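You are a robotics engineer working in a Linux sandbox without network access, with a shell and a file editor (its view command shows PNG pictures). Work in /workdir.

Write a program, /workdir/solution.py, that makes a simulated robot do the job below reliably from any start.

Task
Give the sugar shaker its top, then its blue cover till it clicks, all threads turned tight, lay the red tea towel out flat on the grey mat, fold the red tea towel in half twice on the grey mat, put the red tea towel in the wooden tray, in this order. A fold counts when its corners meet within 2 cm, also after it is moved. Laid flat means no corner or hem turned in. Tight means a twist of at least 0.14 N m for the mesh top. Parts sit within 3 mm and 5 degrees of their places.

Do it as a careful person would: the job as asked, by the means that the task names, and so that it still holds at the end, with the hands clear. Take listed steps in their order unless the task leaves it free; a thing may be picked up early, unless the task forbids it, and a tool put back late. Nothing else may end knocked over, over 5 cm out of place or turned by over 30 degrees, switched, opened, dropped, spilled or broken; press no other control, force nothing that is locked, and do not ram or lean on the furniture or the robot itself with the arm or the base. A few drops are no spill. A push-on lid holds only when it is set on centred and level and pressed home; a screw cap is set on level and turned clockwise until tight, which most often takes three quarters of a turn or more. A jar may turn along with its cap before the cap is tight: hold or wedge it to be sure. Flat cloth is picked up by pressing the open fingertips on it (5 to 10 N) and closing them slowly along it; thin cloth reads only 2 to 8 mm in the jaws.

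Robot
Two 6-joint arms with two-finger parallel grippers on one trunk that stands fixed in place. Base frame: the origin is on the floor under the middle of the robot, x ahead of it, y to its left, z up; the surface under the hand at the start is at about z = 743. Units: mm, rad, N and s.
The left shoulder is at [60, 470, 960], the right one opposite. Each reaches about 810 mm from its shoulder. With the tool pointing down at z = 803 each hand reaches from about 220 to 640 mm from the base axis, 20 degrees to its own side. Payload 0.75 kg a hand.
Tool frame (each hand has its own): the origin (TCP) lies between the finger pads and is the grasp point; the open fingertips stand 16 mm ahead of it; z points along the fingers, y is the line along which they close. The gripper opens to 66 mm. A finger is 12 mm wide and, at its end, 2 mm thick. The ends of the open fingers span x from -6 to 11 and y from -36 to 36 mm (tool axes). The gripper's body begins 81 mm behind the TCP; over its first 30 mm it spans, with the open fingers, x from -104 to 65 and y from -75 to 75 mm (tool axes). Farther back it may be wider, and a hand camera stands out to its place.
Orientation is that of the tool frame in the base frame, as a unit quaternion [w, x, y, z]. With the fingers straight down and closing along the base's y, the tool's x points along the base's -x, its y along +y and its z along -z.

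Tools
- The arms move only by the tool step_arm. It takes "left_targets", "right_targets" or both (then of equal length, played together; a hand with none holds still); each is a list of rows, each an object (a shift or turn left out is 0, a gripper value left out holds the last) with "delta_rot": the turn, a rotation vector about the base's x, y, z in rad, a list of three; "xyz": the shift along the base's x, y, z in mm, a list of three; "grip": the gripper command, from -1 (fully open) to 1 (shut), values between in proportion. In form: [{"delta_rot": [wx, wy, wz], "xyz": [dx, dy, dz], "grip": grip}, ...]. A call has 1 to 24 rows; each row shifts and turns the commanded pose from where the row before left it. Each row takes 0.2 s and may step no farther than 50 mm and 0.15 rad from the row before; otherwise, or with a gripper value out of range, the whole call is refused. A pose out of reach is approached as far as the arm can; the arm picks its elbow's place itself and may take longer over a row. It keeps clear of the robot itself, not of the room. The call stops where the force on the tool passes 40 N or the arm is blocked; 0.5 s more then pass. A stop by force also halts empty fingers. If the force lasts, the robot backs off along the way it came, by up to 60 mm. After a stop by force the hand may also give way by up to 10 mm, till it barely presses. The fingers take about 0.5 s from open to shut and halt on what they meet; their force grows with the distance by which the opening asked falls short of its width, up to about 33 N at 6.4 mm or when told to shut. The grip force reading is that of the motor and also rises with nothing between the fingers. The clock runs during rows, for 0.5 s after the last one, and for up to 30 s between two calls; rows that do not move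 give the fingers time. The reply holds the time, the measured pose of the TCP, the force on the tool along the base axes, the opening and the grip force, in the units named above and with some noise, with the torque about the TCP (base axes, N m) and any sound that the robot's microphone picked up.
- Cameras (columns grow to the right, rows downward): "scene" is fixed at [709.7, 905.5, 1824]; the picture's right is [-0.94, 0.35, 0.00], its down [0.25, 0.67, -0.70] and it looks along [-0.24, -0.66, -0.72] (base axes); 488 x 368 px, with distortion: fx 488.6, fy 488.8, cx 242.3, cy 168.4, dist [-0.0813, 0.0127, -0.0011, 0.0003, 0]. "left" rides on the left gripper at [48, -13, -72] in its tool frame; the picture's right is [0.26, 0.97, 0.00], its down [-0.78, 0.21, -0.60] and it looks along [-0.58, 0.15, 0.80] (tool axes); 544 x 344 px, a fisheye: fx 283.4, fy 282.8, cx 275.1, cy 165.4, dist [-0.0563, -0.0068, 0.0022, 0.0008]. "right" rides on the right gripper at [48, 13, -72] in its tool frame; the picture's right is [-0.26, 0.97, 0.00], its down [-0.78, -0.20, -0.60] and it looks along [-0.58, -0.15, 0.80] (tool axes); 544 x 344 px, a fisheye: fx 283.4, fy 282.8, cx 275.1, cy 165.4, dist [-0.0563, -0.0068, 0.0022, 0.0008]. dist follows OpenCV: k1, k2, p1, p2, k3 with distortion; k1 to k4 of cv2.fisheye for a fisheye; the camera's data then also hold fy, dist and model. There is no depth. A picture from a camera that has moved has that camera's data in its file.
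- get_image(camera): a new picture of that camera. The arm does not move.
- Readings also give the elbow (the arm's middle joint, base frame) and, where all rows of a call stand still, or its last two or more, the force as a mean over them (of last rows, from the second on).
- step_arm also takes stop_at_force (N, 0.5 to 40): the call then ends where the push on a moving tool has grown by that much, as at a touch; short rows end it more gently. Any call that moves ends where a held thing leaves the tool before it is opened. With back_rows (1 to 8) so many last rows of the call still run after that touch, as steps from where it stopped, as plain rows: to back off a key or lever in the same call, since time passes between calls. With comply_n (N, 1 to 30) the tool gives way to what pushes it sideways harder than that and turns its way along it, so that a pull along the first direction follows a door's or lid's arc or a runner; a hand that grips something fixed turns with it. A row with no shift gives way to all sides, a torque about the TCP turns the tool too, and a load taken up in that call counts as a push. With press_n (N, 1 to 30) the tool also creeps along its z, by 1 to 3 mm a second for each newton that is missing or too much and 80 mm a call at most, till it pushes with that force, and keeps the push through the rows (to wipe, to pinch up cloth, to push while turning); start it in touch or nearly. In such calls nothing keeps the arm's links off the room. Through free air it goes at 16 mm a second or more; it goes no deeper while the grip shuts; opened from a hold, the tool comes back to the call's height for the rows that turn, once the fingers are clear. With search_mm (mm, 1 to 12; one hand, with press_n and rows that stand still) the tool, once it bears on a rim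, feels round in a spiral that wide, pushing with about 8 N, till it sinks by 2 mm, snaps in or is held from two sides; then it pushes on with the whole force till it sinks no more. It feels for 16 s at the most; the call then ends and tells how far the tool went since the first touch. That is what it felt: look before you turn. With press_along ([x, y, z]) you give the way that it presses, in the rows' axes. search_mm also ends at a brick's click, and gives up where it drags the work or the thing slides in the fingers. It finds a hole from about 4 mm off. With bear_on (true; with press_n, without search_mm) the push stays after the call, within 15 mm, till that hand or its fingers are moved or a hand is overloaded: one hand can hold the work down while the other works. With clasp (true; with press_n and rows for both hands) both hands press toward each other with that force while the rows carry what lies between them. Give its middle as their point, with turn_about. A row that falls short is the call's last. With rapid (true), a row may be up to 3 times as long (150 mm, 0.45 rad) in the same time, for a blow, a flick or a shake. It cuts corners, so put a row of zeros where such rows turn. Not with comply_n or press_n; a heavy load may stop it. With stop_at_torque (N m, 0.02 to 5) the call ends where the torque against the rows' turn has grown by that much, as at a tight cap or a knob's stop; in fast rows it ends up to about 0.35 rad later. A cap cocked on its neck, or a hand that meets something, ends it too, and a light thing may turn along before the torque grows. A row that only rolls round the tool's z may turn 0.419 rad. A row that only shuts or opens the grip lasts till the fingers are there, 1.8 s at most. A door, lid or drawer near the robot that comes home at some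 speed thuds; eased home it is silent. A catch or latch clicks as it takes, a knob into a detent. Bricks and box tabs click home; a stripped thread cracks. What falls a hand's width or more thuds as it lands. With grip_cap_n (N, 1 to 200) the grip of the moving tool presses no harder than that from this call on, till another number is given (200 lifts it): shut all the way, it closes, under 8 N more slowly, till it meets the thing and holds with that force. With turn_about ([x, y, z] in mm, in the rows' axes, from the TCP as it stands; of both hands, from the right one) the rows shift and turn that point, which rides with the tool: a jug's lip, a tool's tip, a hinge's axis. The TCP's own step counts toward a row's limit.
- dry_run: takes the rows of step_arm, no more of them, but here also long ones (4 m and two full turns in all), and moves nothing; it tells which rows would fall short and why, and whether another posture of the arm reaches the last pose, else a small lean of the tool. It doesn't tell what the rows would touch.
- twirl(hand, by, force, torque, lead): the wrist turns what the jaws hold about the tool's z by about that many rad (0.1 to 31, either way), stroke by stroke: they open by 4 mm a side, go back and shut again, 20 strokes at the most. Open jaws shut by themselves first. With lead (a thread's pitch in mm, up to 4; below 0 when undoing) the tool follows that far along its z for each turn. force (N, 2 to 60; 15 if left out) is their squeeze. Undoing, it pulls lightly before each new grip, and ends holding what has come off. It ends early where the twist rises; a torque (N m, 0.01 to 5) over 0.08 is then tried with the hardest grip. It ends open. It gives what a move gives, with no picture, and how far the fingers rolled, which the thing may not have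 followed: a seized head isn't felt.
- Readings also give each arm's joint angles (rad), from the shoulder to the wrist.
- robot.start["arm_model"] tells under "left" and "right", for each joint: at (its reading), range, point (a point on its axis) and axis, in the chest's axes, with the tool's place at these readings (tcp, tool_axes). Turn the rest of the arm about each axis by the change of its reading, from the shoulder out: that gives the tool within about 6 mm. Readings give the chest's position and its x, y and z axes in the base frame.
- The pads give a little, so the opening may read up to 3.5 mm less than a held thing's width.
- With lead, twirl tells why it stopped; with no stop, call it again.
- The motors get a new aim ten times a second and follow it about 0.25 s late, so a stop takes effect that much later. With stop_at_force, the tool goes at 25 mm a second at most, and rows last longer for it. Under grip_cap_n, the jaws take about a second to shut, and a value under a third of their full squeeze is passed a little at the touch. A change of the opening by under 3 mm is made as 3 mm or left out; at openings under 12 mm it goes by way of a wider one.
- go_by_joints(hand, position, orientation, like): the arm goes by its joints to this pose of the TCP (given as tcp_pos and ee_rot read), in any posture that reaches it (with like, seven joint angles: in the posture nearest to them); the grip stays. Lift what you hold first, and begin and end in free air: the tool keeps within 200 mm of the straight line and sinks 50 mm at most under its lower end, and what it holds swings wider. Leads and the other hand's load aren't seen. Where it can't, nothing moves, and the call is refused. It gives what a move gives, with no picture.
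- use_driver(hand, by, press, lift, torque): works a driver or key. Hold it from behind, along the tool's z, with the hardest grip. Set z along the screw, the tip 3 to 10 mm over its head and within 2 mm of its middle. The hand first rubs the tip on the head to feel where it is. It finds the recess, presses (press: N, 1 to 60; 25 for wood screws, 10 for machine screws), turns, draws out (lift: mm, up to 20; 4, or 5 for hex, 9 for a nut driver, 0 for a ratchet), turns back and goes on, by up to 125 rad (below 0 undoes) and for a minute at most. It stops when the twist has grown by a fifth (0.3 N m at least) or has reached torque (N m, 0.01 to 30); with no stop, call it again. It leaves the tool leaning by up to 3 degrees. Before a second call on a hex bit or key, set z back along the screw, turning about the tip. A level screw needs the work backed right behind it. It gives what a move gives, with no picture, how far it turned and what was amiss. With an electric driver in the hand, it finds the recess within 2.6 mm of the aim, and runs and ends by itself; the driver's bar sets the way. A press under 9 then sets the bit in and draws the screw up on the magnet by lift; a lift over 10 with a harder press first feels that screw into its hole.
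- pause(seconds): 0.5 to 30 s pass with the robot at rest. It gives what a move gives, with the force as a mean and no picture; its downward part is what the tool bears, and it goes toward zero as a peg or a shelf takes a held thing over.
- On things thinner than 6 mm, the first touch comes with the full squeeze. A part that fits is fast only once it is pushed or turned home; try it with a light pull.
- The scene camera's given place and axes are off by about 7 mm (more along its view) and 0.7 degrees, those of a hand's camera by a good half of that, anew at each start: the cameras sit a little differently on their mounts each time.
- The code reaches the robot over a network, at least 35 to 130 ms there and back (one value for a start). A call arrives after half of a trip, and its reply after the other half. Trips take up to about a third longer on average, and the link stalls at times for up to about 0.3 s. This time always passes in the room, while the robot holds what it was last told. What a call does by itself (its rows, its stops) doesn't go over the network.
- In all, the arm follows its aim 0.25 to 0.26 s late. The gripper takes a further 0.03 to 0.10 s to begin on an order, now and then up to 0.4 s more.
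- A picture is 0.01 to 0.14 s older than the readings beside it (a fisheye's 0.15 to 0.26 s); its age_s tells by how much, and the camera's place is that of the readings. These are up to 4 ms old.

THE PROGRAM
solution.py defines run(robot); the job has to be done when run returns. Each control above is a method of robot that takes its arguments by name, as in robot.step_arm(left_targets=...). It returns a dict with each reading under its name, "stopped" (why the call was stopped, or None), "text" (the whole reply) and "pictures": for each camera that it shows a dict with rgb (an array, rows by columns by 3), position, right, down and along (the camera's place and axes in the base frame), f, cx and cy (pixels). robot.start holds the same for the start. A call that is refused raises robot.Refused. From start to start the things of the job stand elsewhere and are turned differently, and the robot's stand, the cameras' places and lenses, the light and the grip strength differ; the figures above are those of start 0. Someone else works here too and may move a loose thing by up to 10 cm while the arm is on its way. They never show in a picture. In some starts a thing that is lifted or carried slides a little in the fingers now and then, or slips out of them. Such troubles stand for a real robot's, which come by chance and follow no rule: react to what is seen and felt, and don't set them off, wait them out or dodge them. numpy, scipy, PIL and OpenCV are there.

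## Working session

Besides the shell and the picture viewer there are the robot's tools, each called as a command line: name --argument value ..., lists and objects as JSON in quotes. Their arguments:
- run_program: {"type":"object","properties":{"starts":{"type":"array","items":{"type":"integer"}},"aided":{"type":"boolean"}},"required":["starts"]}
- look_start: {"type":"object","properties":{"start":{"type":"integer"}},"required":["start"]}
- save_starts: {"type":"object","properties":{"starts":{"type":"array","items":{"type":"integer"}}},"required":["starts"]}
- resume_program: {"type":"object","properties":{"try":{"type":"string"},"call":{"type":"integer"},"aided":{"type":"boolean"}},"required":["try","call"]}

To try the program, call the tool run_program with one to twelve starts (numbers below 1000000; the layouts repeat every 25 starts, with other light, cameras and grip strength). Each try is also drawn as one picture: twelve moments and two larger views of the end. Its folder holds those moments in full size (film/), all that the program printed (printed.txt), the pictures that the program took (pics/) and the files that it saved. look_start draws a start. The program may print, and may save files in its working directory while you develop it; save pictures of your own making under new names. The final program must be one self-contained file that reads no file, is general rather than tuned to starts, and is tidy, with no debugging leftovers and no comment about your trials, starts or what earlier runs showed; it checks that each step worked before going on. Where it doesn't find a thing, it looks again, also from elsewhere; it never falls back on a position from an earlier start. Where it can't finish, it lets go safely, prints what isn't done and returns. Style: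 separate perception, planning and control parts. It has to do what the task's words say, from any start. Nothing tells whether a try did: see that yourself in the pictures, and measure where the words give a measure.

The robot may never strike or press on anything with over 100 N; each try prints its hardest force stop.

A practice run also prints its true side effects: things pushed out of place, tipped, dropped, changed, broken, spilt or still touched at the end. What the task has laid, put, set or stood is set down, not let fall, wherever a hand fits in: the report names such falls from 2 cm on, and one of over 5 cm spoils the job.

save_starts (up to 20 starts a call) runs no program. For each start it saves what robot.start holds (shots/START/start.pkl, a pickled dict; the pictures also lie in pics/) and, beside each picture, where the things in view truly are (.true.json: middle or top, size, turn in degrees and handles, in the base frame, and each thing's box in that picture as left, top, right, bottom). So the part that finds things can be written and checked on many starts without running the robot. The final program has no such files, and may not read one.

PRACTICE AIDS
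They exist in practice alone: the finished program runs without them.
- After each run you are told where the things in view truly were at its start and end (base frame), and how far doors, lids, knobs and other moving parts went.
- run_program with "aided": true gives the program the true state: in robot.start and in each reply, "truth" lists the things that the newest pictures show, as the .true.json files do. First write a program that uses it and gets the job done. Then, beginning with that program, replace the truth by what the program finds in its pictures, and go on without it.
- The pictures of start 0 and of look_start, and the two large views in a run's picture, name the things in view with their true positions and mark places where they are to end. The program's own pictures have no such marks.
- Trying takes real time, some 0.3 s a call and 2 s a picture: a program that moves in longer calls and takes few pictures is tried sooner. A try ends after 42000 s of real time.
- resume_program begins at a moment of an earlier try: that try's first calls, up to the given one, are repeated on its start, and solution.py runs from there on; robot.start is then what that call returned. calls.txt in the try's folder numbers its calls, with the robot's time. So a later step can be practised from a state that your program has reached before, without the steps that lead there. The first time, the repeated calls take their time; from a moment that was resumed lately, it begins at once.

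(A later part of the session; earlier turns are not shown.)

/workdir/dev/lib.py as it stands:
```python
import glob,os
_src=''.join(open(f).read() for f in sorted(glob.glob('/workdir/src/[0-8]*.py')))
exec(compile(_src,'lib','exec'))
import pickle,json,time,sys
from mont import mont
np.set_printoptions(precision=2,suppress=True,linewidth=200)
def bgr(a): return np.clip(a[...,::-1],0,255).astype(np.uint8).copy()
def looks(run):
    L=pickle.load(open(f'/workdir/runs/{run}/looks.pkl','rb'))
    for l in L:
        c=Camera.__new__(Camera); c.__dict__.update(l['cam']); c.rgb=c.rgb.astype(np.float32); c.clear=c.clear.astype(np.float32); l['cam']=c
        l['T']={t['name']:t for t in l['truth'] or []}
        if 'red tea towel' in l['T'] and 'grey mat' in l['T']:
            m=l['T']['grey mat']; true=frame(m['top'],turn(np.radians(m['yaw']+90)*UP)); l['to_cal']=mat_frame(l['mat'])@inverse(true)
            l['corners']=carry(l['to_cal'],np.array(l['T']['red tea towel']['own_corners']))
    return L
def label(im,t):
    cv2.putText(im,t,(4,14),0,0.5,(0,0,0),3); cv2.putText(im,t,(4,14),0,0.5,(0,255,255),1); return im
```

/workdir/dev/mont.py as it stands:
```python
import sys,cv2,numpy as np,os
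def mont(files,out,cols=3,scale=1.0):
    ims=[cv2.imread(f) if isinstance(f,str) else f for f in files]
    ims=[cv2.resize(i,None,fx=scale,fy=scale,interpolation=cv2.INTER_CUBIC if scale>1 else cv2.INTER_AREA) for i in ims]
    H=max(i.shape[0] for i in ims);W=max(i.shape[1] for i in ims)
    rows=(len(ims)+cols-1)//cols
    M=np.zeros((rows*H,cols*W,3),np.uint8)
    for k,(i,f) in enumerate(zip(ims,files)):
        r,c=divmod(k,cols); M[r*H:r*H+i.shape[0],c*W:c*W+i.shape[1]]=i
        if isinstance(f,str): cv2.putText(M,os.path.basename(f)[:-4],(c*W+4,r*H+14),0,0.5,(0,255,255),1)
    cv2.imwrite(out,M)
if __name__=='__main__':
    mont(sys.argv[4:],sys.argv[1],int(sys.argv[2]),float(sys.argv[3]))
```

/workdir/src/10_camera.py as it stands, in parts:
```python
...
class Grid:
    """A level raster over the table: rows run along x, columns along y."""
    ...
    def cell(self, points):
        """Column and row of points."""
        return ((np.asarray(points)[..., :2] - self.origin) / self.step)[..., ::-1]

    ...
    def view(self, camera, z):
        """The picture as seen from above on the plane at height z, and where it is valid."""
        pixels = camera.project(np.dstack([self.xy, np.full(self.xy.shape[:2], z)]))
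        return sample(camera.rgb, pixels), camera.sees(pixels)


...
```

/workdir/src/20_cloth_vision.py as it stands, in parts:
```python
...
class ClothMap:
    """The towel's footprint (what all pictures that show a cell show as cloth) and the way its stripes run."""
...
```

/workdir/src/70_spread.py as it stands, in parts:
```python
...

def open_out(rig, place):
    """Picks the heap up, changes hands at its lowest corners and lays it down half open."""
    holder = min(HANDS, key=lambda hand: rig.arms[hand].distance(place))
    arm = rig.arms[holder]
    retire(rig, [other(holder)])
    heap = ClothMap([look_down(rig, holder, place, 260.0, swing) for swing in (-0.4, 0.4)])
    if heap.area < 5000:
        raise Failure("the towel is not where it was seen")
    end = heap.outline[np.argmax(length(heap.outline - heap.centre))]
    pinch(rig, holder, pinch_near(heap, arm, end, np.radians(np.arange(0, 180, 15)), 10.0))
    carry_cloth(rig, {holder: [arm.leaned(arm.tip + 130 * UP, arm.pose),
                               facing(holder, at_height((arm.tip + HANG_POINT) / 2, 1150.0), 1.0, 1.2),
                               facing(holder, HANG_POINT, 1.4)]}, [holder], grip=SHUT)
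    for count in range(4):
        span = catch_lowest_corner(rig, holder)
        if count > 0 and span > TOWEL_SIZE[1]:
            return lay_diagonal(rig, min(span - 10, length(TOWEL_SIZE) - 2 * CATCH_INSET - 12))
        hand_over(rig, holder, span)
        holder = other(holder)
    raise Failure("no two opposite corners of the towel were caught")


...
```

View /workdir/view/a.png

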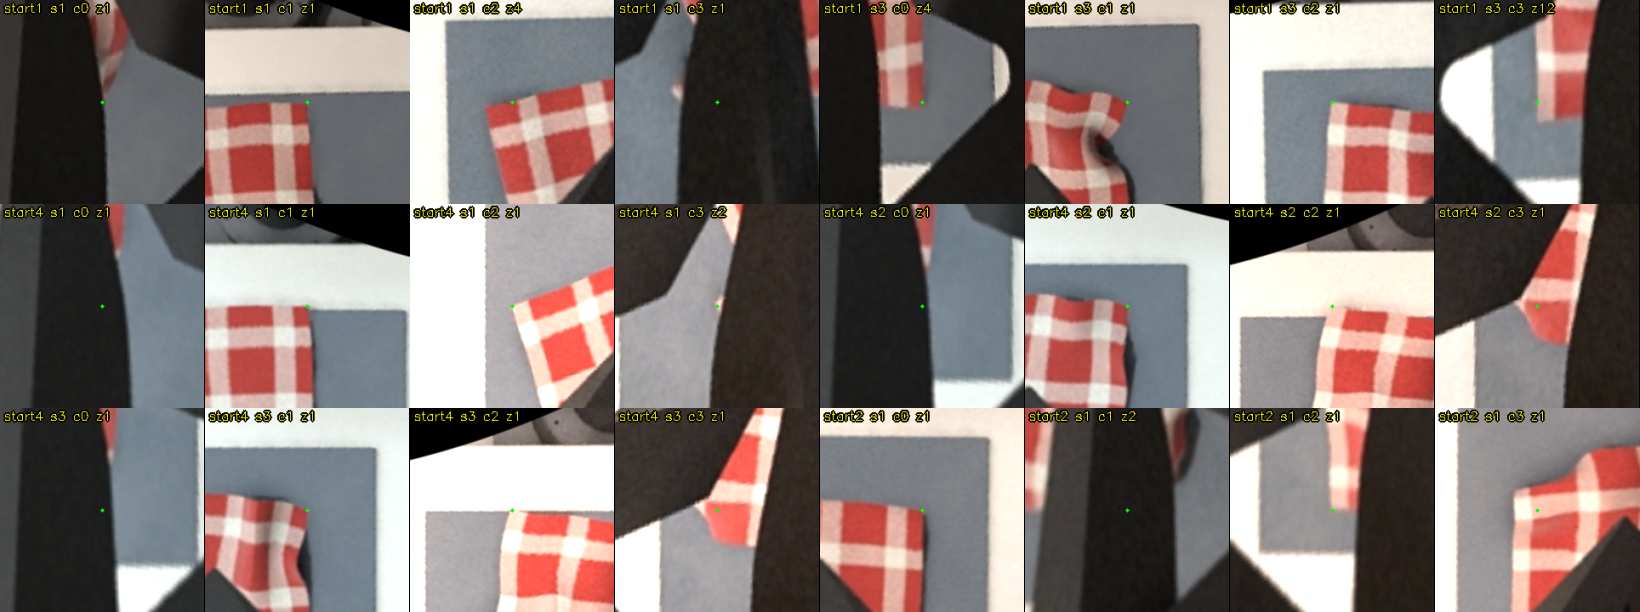

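```bash
cd /workdir/dev; python3 - <<'EOF'
from lib import *
ims=[]
for run in ('009_start0','009_start2'):
    L=looks(run); idx=[i for i,l in enumerate(L) if l['tag']=='open_out'][:2]; c=L[idx[0]]['corners'].mean(0)
    cm=ClothMap([L[i]['cam'] for i in idx],742.)
    for i in idx:
        g=Grid((c[0]-130,c[0]+130,c[1]-150,c[1]+200),0.8); im=bgr(g.view(L[i]['cam'],742.)[0]*1.1)
        for u in g.cell(cm.outline): cv2.circle(im,tuple(u.round().astype(int)),1,(255,255,0),-1)
        for k,u in enumerate(g.cell(L[i]['corners'])): cv2.circle(im,tuple(u.round().astype(int)),3,(0,255,0),-1); cv2.putText(im,str(k),tuple(u.round().astype(int)+3),0,0.5,(0,255,0),1)
        ims.append(im)
mont(ims,'/workdir/view/a.png',4,0.9)
EOF
```

```text
(no output)
```

View /workdir/view/a.png

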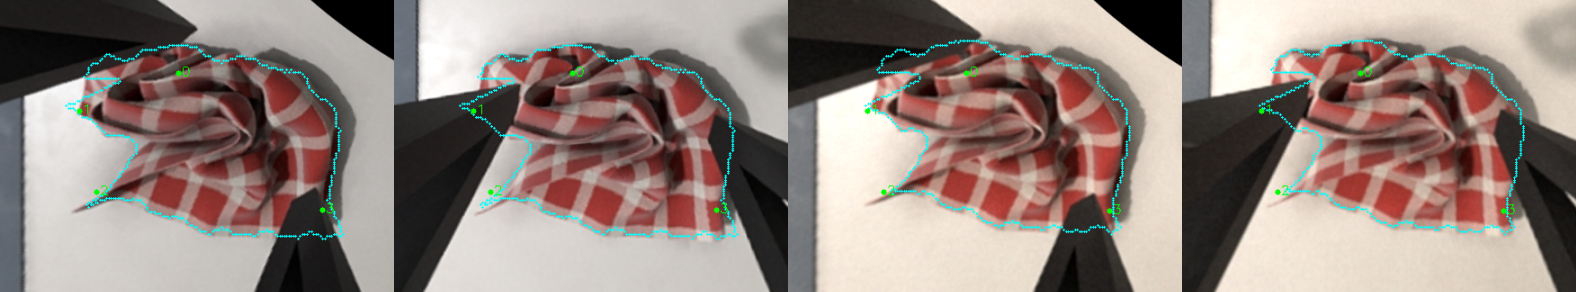

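```bash
cd /workdir && ls -la src dev && wc -l src/*.py && cat src/00_head.py src/10_camera.py
```

```text
dev:
total 33680
drwxr-xr-x 2 agent agent     4096 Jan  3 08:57 .
drwxr-xr-x 9 agent agent     4096 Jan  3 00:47 ..
-rw-r--r-- 1 agent agent      597 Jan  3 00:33 a1.py
-rw-r--r-- 1 agent agent     1473 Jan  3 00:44 a2.py
-rw-r--r-- 1 agent agent   110126 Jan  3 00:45 a2.txt
-rw-r--r-- 1 agent agent     1935 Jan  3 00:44 a3.py
-rw-r--r-- 1 agent agent     1250 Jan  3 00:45 a4.py
-rw-r--r-- 1 agent agent     1256 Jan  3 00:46 a5.py
-rw-r--r-- 1 agent agent     1382 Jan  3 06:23 a6.py
-rw-r--r-- 1 agent agent      939 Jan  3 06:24 a7.py
-rw-r--r-- 1 agent agent     1167 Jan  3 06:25 a8.py
-rw-r--r-- 1 agent agent     3675 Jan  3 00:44 base.py
-rwxr-xr-x 1 agent agent      200 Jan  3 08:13 build.sh
-rw-r--r-- 1 agent agent     1211 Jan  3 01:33 c1.py
-rw-r--r-- 1 agent agent      926 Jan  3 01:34 c2.py
-rw-r--r-- 1 agent agent  7116449 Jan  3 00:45 calib.pkl
-rw-r--r-- 1 agent agent     4093 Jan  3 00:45 cam.py
-rw-r--r-- 1 agent agent     5930 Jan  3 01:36 clothx.py
-rw-r--r-- 1 agent agent      695 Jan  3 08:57 cz.py
-rw-r--r-- 1 agent agent     1273 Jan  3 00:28 e1.py
-rw-r--r-- 1 agent agent     2065 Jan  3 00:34 e2.py
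-rw-r--r-- 1 agent agent     2698 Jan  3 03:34 f1.py
-rw-r--r-- 1 agent agent     2023 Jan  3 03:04 f2.py
-rw-r--r-- 1 agent agent     1396 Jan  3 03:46 f3.py
-rw-r--r-- 1 agent agent     1929 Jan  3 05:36 f4.py
-rw-r--r-- 1 agent agent     1625 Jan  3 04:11 f5.py
-rw-r--r-- 1 agent agent      750 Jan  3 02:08 fm.py
-rw-r--r-- 1 agent agent 26950399 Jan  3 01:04 fviews.pkl
-rwxr-xr-x 1 agent agent      183 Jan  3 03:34 g.sh
-rw-r--r-- 1 agent agent     1848 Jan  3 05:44 g1.py
-rw-r--r-- 1 agent agent     2464 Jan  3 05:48 g2.py
-rw-r--r-- 1 agent agent     1329 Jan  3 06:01 g3.py
-rw-r--r-- 1 agent agent     1344 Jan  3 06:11 g4.py
-rw-r--r-- 1 agent agent     2459 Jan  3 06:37 g5.py
-rw-r--r-- 1 agent agent      994 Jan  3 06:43 g6.py
-rw-r--r-- 1 agent agent     4336 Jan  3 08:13 harness.py
-rw-r--r-- 1 agent agent     3984 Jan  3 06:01 hooks.py
-rw-r--r-- 1 agent agent     1191 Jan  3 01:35 k1.py
-rw-r--r-- 1 agent agent      449 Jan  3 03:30 k2.py
-rwxr-xr-x 1 agent agent      149 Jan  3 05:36 last.sh
-rw-r--r-- 1 agent agent      947 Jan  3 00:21 layouts.py
-rw-r--r-- 1 agent agent     1026 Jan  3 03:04 lib.py
-rw-r--r-- 1 agent agent     1969 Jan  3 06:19 m1.py
-rw-r--r-- 1 agent agent     1094 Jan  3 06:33 m2.py
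-rw-r--r-- 1 agent agent      739 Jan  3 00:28 mont.py
-rw-r--r-- 1 agent agent      458 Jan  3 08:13 names.py
-rw-r--r-- 1 agent agent     1881 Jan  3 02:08 ov.py
-rw-r--r-- 1 agent agent     1704 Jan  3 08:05 p1.py
-rw-r--r-- 1 agent agent      968 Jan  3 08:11 p2.py
-rw-r--r-- 1 agent agent     1247 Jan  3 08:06 p3.py
-rw-r--r-- 1 agent agent      625 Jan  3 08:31 p4.py
-rw-r--r-- 1 agent agent     1217 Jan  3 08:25 p5.py
-rw-r--r-- 1 agent agent      767 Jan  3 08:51 p6.py
-rw-r--r-- 1 agent agent     1150 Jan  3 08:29 p7.py
-rw-r--r-- 1 agent agent     1248 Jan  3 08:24 pv.py
-rw-r--r-- 1 agent agent     1006 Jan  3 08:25 pv2.py
-rw-r--r-- 1 agent agent     3274 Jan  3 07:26 s1.py
-rw-r--r-- 1 agent agent      299 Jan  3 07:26 s2.py
-rw-r--r-- 1 agent agent     1227 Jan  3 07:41 s3.py
-rw-r--r-- 1 agent agent     1005 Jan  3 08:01 s4.py
-rw-r--r-- 1 agent agent      178 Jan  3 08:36 s5.py
-rwxr-xr-x 1 agent agent      247 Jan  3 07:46 sg.sh
-rw-r--r-- 1 agent agent     1075 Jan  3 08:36 sh.py
-rw-r--r-- 1 agent agent      875 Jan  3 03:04 sh2.py
-rw-r--r-- 1 agent agent      600 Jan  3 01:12 show.py
-rw-r--r-- 1 agent agent     2111 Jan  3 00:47 t1.py
-rw-r--r-- 1 agent agent      924 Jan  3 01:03 t2.py
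-rw-r--r-- 1 agent agent     1110 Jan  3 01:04 t3.py
-rw-r--r-- 1 agent agent      717 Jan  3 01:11 t4.py
-rw-r--r-- 1 agent agent     1060 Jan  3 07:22 tops.py
-rw-r--r-- 1 agent agent        3 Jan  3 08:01 variant
-rw-r--r-- 1 agent agent     1813 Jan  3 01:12 x1.py
-rw-r--r-- 1 agent agent     3099 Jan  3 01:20 x2.py
-rw-r--r-- 1 agent agent     3156 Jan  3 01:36 x3.py
-rw-r--r-- 1 agent agent      158 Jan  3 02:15 x4.py
-rw-r--r-- 1 agent agent      735 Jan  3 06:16 z.py

src:
total 104
drwxr-xr-x 2 agent agent  4096 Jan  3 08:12 .
drwxr-xr-x 9 agent agent  4096 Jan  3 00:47 ..
-rw-r--r-- 1 agent agent  5237 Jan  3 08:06 00_head.py
-rw-r--r-- 1 agent agent 14951 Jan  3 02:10 10_camera.py
-rw-r--r-- 1 agent agent  6468 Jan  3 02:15 20_cloth_vision.py
-rw-r--r-- 1 agent agent  8473 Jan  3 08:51 30_part_vision.py
-rw-r--r-- 1 agent agent 11187 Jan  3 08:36 50_control.py
-rw-r--r-- 1 agent agent  4308 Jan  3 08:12 60_setup.py
-rw-r--r-- 1 agent agent 17402 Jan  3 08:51 65_shaker.py
-rw-r--r-- 1 agent agent 10692 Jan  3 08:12 70_spread.py
  156 src/00_head.py
  298 src/10_camera.py
  119 src/20_cloth_vision.py
  135 src/30_part_vision.py
  234 src/50_control.py
   97 src/60_setup.py
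  386 src/65_shaker.py
  229 src/70_spread.py
 1654 total
"""Assemble the sugar shaker, then spread, fold and put away the red tea towel."""
import collections
import copy
import itertools

import cv2
import numpy as np
from scipy.optimize import least_squares
from scipy.spatial.transform import Rotation

HANDS = ("left", "right")
SIDE = {"left": 1.0, "right": -1.0}
UP = np.array([0.0, 0.0, 1.0])

# Sizes of the things and heights of the surfaces, in mm.
TABLE_Z = 740.0
MAT_Z = 743.0
MAT_SIZE = np.array([350.0, 480.0])
TABLE_AREA = (240.0, 860.0, -720.0, 700.0)
TOWEL_SIZE = np.array([280.0, 410.0])

# The hand, in the tool's frame: the point between the fingertips, one finger from its inner face outward,
# and balls (centre and radius) that enclose the whole.
TIP = np.array([3.0, 0.0, 15.0])
FINGER_HULL = np.array([[-3, -1, 15], [10, -1, 15], [10, 3, 15], [-3, 3, 15], [-10, -1, -60], [22, -1, -55],
                        [24, 14, -25], [28, 26, -45], [30, 29, -70], [-10, -1, -80]], float)
HAND_BALLS = np.array([[0, 25, -5, 28], [0, -25, -5, 28], [0, 35, -45, 38], [0, -35, -45, 38], [0, 45, -95, 48],
                       [0, -45, -95, 48], [-75, 0, -105, 52], [50, 0, -85, 42], [0, 0, -150, 60]], float)


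class Failure(Exception):
    """A step could not be finished."""


# ======================================================================================
# Geometry
# ======================================================================================

def turn(vector):
    return cv2.Rodrigues(np.asarray(vector, float))[0]


def turn_vector(matrix):
    return Rotation.from_matrix(matrix).as_rotvec()


def unit(vector):
    vector = np.asarray(vector, float)
    return vector / np.maximum(np.linalg.norm(vector, axis=-1, keepdims=True), 1e-9)


def length(vector):
    return np.linalg.norm(vector, axis=-1)


def heading(vector):
    return float(np.arctan2(vector[1], vector[0]))


def level_direction(angle):
    return np.array([np.cos(angle), np.sin(angle), 0.0])


def wrap(angle):
    return (angle + np.pi) % (2 * np.pi) - np.pi


def at_height(point, z):
    return np.array([point[0], point[1], z], float)


def frame(position, axes=np.eye(3)):
    pose = np.eye(4)
    pose[:3, :3] = axes
    pose[:3, 3] = position
    return pose


def inverse(pose):
    return frame(-pose[:3, :3].T @ pose[:3, 3], pose[:3, :3].T)


def carry(pose, points):
    return np.asarray(points, float) @ pose[:3, :3].T + pose[:3, 3]


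def shifted(pose, shift):
    return frame(pose[:3, 3] + shift, pose[:3, :3])


def blend(start, end, share):
    axes = turn(share * turn_vector(end[:3, :3] @ start[:3, :3].T)) @ start[:3, :3]
    return frame(start[:3, 3] + share * (end[:3, 3] - start[:3, 3]), axes)


def pose_gap(start, end):
    """Distance and angle between two poses."""
    return length(end[:3, 3] - start[:3, 3]), length(turn_vector(end[:3, :3] @ start[:3, :3].T))


def tool_pose(position, azimuth, lean=0.0, roll=0.0):
    """The fingers point down, lean toward the azimuth and close across it."""
    axes = turn(azimuth * UP) @ turn([0, -lean, 0]) @ np.diag([-1.0, 1.0, -1.0]) @ turn(roll * UP)
    return frame(position, axes)


def tip_pose(tip, axes):
    """The pose with these axes that puts the fingertips at a point."""
    return frame(np.asarray(tip, float) - axes[:3, :3] @ TIP, axes[:3, :3])


def other(hand):
    return HANDS[1 - HANDS.index(hand)]


class Chain:
    """Kinematics of one arm."""

    JOINTS = [0, 1, 3, 4, 5, 6]
    STRAIGHTEST_ELBOW = 0.45

    def __init__(self, model, chest):
        self.home = np.array(model["at"])[self.JOINTS]
        self.points = np.array(model["point"])[self.JOINTS] + chest
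        self.axes = unit(np.array(model["axis"])[self.JOINTS])
        self.limits = np.array(model["range"])[self.JOINTS].T
        self.limits[0, 2] = self.STRAIGHTEST_ELBOW
        tool_axes = Rotation.from_matrix(np.array(model["tool_axes"]).T).as_matrix()
        self.tool = frame(np.array(model["tcp"]) + chest, tool_axes)
        self.shoulder = self.points[1]

    def links(self, joints):
        """The tool's pose and, for each joint, its axis and a point on it."""
        pose, axes, points = np.eye(4), [], []
        for axis, point, angle in zip(self.axes, self.points, joints - self.home):
            axes.append(pose[:3, :3] @ axis)
            points.append(carry(pose, point))
            rotation = turn(axis * angle)
            pose = pose @ frame(point - rotation @ point, rotation)
        return pose @ self.tool, np.array(axes), np.array(points)

    def pose(self, joints):
        return self.links(joints)[0]

    def solve(self, goal, joints):
        """Joint angles near the given ones that reach the goal, and the miss in mm."""
        for _ in range(40):
            pose, axes, points = self.links(joints)
            error = np.r_[goal[:3, 3] - pose[:3, 3], 200 * turn_vector(goal[:3, :3] @ pose[:3, :3].T)]
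            if length(error) < 0.05:
                break
            jacobian = np.hstack([np.cross(axes, pose[:3, 3] - points), 200 * axes])
            step = np.linalg.solve(jacobian @ jacobian.T + 25 * np.eye(6), jacobian @ error)
            joints = np.clip(joints + step * min(1.0, 0.4 / np.abs(step).max()), *self.limits)
        return joints, length(error)


# ======================================================================================
# Perception: cameras and pictures
# ======================================================================================

class Camera:
    """One picture together with the lens and the place it was taken from."""

    def __init__(self, picture):
        self.rgb = np.asarray(picture["rgb"], np.float32)
        axes = np.array([picture["right"], picture["down"], picture["along"]]).T
        self.pose = frame(picture["position"], Rotation.from_matrix(axes).as_matrix())
        self.focal = np.array([picture["f"], picture.get("fy", picture["f"])])
        self.centre = np.array([picture["cx"], picture["cy"]])
        self.dist = np.array(picture.get("dist", np.zeros(5)), float)
        self.fisheye = picture.get("model") == "fisheye"
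        self.clear = np.ones(self.rgb.shape[:2], np.float32)

    @property
    def position(self):
        return self.pose[:3, 3]

    def placed(self, pose):
        camera = copy.copy(self)
        camera.pose = pose
        return camera

    def _fisheye_gain(self, angle):
        square, k = np.minimum(angle * angle, 2.6), self.dist
        return 1 + square * (k[0] + square * (k[1] + square * (k[2] + square * k[3])))

    def _radial_terms(self, xy):
        x, y, k = xy[..., 0], xy[..., 1], self.dist
        square = np.minimum(x * x + y * y, 2.0)
        gain = 1 + square * (k[0] + square * (k[1] + square * k[4]))
        skew = np.stack([2 * k[2] * x * y + k[3] * (square + 2 * x * x),
                         k[2] * (square + 2 * y * y) + 2 * k[3] * x * y], -1)
        return gain[..., None], skew

    def project(self, points):
        local = (np.asarray(points, float) - self.position) @ self.pose[:3, :3]
        if self.fisheye:
            radius = np.hypot(local[..., 0], local[..., 1]) + 1e-9
            angle = np.arctan2(radius, local[..., 2])
            xy = local[..., :2] * (angle * self._fisheye_gain(angle) / radius)[..., None]
        else:
            xy = local[..., :2] / np.maximum(local[..., 2:], 1.0)
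            gain, skew = self._radial_terms(xy)
            xy = xy * gain + skew
        return xy * self.focal + self.centre

    def rays(self, pixels):
        bent = (np.asarray(pixels, float) - self.centre) / self.focal
        if self.fisheye:
            radius = angle = length(bent) + 1e-9
            for _ in range(6):
                angle = radius / self._fisheye_gain(angle)
            local = np.concatenate([bent * (np.sin(angle) / radius)[..., None], np.cos(angle)[..., None]], -1)
        else:
            xy = bent
            for _ in range(6):
                gain, skew = self._radial_terms(xy)
                xy = (bent - skew) / gain
            local = unit(np.concatenate([xy, np.ones_like(xy[..., :1])], -1))
        return local @ self.pose[:3, :3].T

    def on_plane(self, pixels, z):
        rays = self.rays(pixels)
        return self.position + rays * ((z - self.position[2]) / np.minimum(rays[..., 2], -1e-3))[..., None]

    def sees(self, pixels):
        """Whether these pixels lie in the picture and are not hidden by the robot."""
        return sample(self.clear, pixels) > 0.99

    def mask(self, points):
        """Marks what the hull of these points hides."""
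        pixels = np.clip(self.project(points), -3000, 3000).astype(np.int32)
        self.clear = cv2.fillPoly(self.clear.copy(), [cv2.convexHull(pixels)], 0.0)

    def mask_fingers(self, tool, opening):
        """Marks the lens's dark rim and the fingers of the tool that carries this camera."""
        self.clear = cv2.circle(np.zeros_like(self.clear), tuple(self.centre.astype(int).tolist()),
                                int(0.95 * self.focal[0]), 1.0, -1)
        edges = np.vstack([np.linspace(a, b, 5) for a, b in itertools.combinations(FINGER_HULL, 2)])
        for side in (1, -1):
            self.mask(carry(tool, (edges + [0, opening / 2, 0]) * [1, side, 1]))

    def mask_balls(self, centres, radii):
        for centre, radius in zip(centres, radii):
            sight = unit(centre - self.position)
            if sight @ self.pose[:3, 2] > 0.2:
                across = radius * unit(np.cross(sight, [0.01, 0.02, 1.0]))
                self.mask([centre + turn(sight * angle) @ across for angle in np.arange(0, 6.2, 0.52)])


def disc(radius):
    return cv2.getStructuringElement(cv2.MORPH_ELLIPSE, (2 * int(radius) + 1,) * 2)


def sample(image, pixels):
    """Interpolated values of an image at pixels of any array shape; 0 outside of it."""
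    pixels = np.asarray(pixels, np.float32)
    flat = np.clip(pixels.reshape(-1, 2), -9, 9999)
    padded = np.vstack([flat, np.zeros((-len(flat) % 512 or (0 if len(flat) else 512), 2), np.float32)])
    values = cv2.remap(image, padded.reshape(-1, 512, 2), None, cv2.INTER_LINEAR)
    return values.reshape(len(padded), -1)[:len(flat)].reshape(pixels.shape[:-1] + image.shape[2:])


class Grid:
    """A level raster over the table: rows run along x, columns along y."""

    def __init__(self, area, step):
        self.origin, self.step = np.array([area[0], area[2]]), step
        self.xy = np.stack(np.meshgrid(np.arange(area[0], area[1], step), np.arange(area[2], area[3], step),
                                       indexing="ij"), -1)

    def cell(self, points):
        """Column and row of points."""
        return ((np.asarray(points)[..., :2] - self.origin) / self.step)[..., ::-1]

    def place(self, cells):
        return np.asarray(cells, float)[..., ::-1] * self.step + self.origin

    def view(self, camera, z):
        """The picture as seen from above on the plane at height z, and where it is valid."""
        pixels = camera.project(np.dstack([self.xy, np.full(self.xy.shape[:2], z)]))
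        return sample(camera.rgb, pixels), camera.sees(pixels)


def table_white(camera):
    """The colour in which this picture shows the bare table."""
    colours, valid = Grid(TABLE_AREA, 8.0).view(camera, TABLE_Z)
    colours = colours[valid]
    if len(colours) < 20:
        return np.full(3, 200.0)
    level = colours.min(1)
    return np.maximum(np.median(colours[level >= np.percentile(level, 80)], axis=0), 30.0)


def peak_offsets(scores):
    """For each row, the interpolated index of its highest score, and that score."""
    rows = np.arange(len(scores))
    best = np.clip(scores.argmax(1), 1, scores.shape[1] - 2)
    before, peak, after = scores[rows, best - 1], scores[rows, best], scores[rows, best + 1]
    return best + np.clip(0.5 * (before - after) / np.minimum(before - 2 * peak + after, -1e-6), -0.5, 0.5), peak


def picture_normals(camera, points, tangents, outward):
    """Pixels of outline points and the outline's outward normals in the picture."""
    pixels = camera.project(points)
    along = camera.project(points + tangents) - pixels
    normals = unit(np.stack([-along[:, 1], along[:, 0]], 1))
    return pixels, normals * np.sign(np.sum((camera.project(points + outward) - pixels) * normals, 1))[:, None]


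# ======================================================================================
# Perception: the mat, and calibration on its edges
# ======================================================================================

def best_rectangle(grid, inside, outside, size, rim, angles):
    """The rectangle that best covers one score map and is rimmed by another: x, y, angle, score."""
    reach = int((np.hypot(*size) / 2 + rim) / grid.step) + 1
    local = np.mgrid[-reach:reach + 1, -reach:reach + 1].transpose(1, 2, 0) * grid.step
    best = (0.0, 0.0, 0.0, -np.inf)
    for angle in angles:
        beyond = (np.abs(local @ turn(angle * UP)[:2, :2]) - size / 2).max(2)
        score = 0.0
        for values, kernel in ((inside, beyond < 0), (outside, (beyond > 0) & (beyond < rim))):
            score = score + cv2.filter2D(values.astype(np.float32), -1, (kernel / kernel.sum()).astype(np.float32),
                                         borderType=cv2.BORDER_CONSTANT) / 2
        cell = np.unravel_index(score.argmax(), score.shape)
        if score[cell] > best[3]:
            best = (*grid.xy[cell], angle, score[cell])
    return best


def find_mat(cameras):
    """Rough x, y and angle of the mat, or None."""
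    grid = Grid(TABLE_AREA, 5.0)
    grey_blue, bright = np.zeros((2,) + grid.xy.shape[:2])
    for camera in cameras:
        colours, valid = grid.view(camera, MAT_Z)
        colours = colours / table_white(camera)
        level = colours.mean(2)
        grey_blue += valid & (level > 0.22) & (level < 0.72) & (colours[..., 2] > 1.04 * colours[..., 0])
        bright += valid & (level > 0.72) & (colours[..., 2] > 0.85 * colours[..., 0])
    contrast = np.clip(grey_blue - bright, -1, 1)
    *mat, score = best_rectangle(grid, contrast, -contrast, MAT_SIZE, 20.0, np.radians(np.arange(-30, 31, 3)))
    return np.array(mat) if score > 0.4 else None


def mat_frame(mat):
    return frame(at_height(mat, MAT_Z), turn(mat[2] * UP))


def mat_edges(camera, mat, reach):
    """Points on the mat's edge in its own frame, where the picture shows them, and the normals there."""
    points, outward = [], []
    for axis, sign in itertools.product((0, 1), (-1, 1)):
        for place in np.arange(8 - MAT_SIZE[1 - axis] / 2, MAT_SIZE[1 - axis] / 2 - 7, 12.0):
            outward.append(sign * np.eye(3)[axis])
            points.append(outward[-1] * MAT_SIZE[axis] / 2 + place * np.eye(3)[1 - axis])
    points, outward, pose = np.array(points), np.array(outward), mat_frame(mat)
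    side_shows = np.sum((carry(inverse(pose), camera.position) - points) * outward, 1) > 0
    points[side_shows, 2] = TABLE_Z - MAT_Z
    outward = outward @ pose[:3, :3].T
    pixels, normals = picture_normals(camera, carry(pose, points), np.cross(outward, UP), outward)
    steps = np.arange(-reach - 4, reach + 4.1, 0.5)
    probes = pixels[:, None] + normals[:, None] * steps[:, None]
    colours = sample(cv2.GaussianBlur(camera.rgb, (0, 0), 0.7), probes) + 1.0
    grey, blueness, seen = colours.mean(2), colours[..., 2] / colours[..., 0], camera.sees(probes)
    inner, outer = np.s_[:, :-16], np.s_[:, 16:]
    likely = (seen[inner] & seen[outer] & (grey[inner] > 0.25 * grey[outer]) & (grey[outer] > 1.25 * grey[inner])
              & (blueness[inner] > 1.04 * blueness[outer]) & (blueness[outer] > 0.7 * blueness[inner]))
    index, rise = peak_offsets(np.where(likely, grey[:, 9:-7] - grey[:, 7:-9], 0.0))
    found = rise > 6
    pixels = pixels + normals * (0.5 * index - reach)[:, None]
    return points[found], pixels[found], normals[found]


def finger_edges(camera, hand, reach):
    """The same for the outline of the open fingertips; the camera is placed in the tool's frame."""
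    points, tangents, outward = [], [], []
    for side, near in ((SIDE[hand], 0.0), (-SIDE[hand], 0.8)):
        for end, along, out in (([-0.5, 32.5, 14], [3, 0, 0], [0, -1, 0]),
                                ([-2.4, 33 + near, 12], [-0.8, 0, -4], [0, -1, 0]),
                                ([9.5 + near, 33.5, 13], [0.65, 1.35, -3], [1, 0, 0])):
            for count in (0.7, 1.7, 2.7):
                points.append((np.array(end) + count * np.array(along)) * [1, side, 1])
                tangents.append(unit(along) * [1, side, 1])
                outward.append(np.array(out) * [1, side, 1])
    points = np.array(points)
    pixels, normals = picture_normals(camera, points, np.array(tangents), np.array(outward))
    steps = np.arange(-reach - 1, reach + 1.1, 0.5)
    grey = sample(cv2.GaussianBlur(camera.rgb.mean(2), (0, 0), 0.7), pixels[:, None] + normals[:, None] * steps[:, None])
    index, rise = peak_offsets((grey[:, 4:] - grey[:, :-4]) * (grey[:, :-4] < 1.2 * grey.min() + 40))
    found = rise > 10
    return points[found], (pixels + normals * (0.5 * index - reach)[:, None])[found], normals[found]


class Calibration:
    """Offsets of the joint readings, errors of the camera mounts, and the place of the mat."""

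    JOINT_SPREAD = np.array([0.02, 0.02, 0.02, 0.04, 0.03, 0.06])
    HAND_SPREAD = np.array([4.0, 4.0, 4.0, 0.006, 0.006, 0.006])
    SCENE_SPREAD = np.array([8.0, 8.0, 12.0, 0.012, 0.012, 0.012])
    MAT_SPREAD = np.array([30.0, 30.0, 0.1])

    def __init__(self, chains, seats):
        self.chains, self.seats = chains, seats
        self.offsets = {hand: np.zeros(6) for hand in HANDS}
        self.mounts = {name: np.zeros(6) for name in HANDS + ("scene",)}
        self.mat = None

    def correction(self, hand, joints):
        """Takes poses that the readings give at these joint angles to the true ones."""
        chain = self.chains[hand]
        return chain.pose(joints + self.offsets[hand]) @ inverse(chain.pose(joints))

    def mount(self, name):
        return frame(self.mounts[name][:3], turn(self.mounts[name][3:]))

    def seat(self, hand):
        """The true pose of a hand's camera in its tool frame."""
        return self.seats[hand] @ self.mount(hand)

    def corrected(self, name, camera, joints):
        pose = camera.pose @ self.mount(name)
        return camera.placed(pose if name == "scene" else self.correction(name, joints) @ pose)

    def fit(self, shots):
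        """Adjusts everything to (name, camera, joints) shots; gives each one's count of agreeing mat points."""
        blocks = [self.offsets[hand] for hand in HANDS] + list(self.mounts.values()) + [self.mat]
        spread = np.concatenate([self.JOINT_SPREAD] * 2 + [self.HAND_SPREAD] * 2 + [self.SCENE_SPREAD, self.MAT_SPREAD])
        expected = np.r_[np.zeros(30), self.mat]
        scaled = (np.concatenate(blocks) - expected) / spread
        by_hand = [(name, camera) for name, camera, _ in shots if name in HANDS]

        def misses(values):
            for block, part in zip(blocks, np.split(expected + values * spread, np.arange(6, 31, 6))):
                block[:] = part
            to_mat = inverse(mat_frame(self.mat))
            cameras = [self.corrected(*shot) for shot in shots]
            cameras = [camera.placed(to_mat @ camera.pose) for camera in cameras]
            cameras += [camera.placed(self.seat(hand)) for hand, camera in by_hand]
            return [np.sum((camera.project(points) - pixels) * normals, 1)
                    for camera, (points, pixels, normals) in zip(cameras, edges)]

        for reach in (30, 14, 8, 4, 3):
            edges = [mat_edges(self.corrected(*shot), self.mat, reach) for shot in shots]
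            if reach < 30:
                edges += [finger_edges(camera.placed(self.seat(hand)), hand, reach) for hand, camera in by_hand]
            scale = max(reach / 8, 0.4)
            scaled = least_squares(lambda values: np.r_[np.concatenate(misses(values)) / scale, values], scaled,
                                   loss="soft_l1" if reach > 5 else "cauchy", max_nfev=6).x
            agreeing = [int(np.sum(np.abs(miss) < 1.0)) for miss in misses(scaled)]
        return agreeing[:len(shots)]
```

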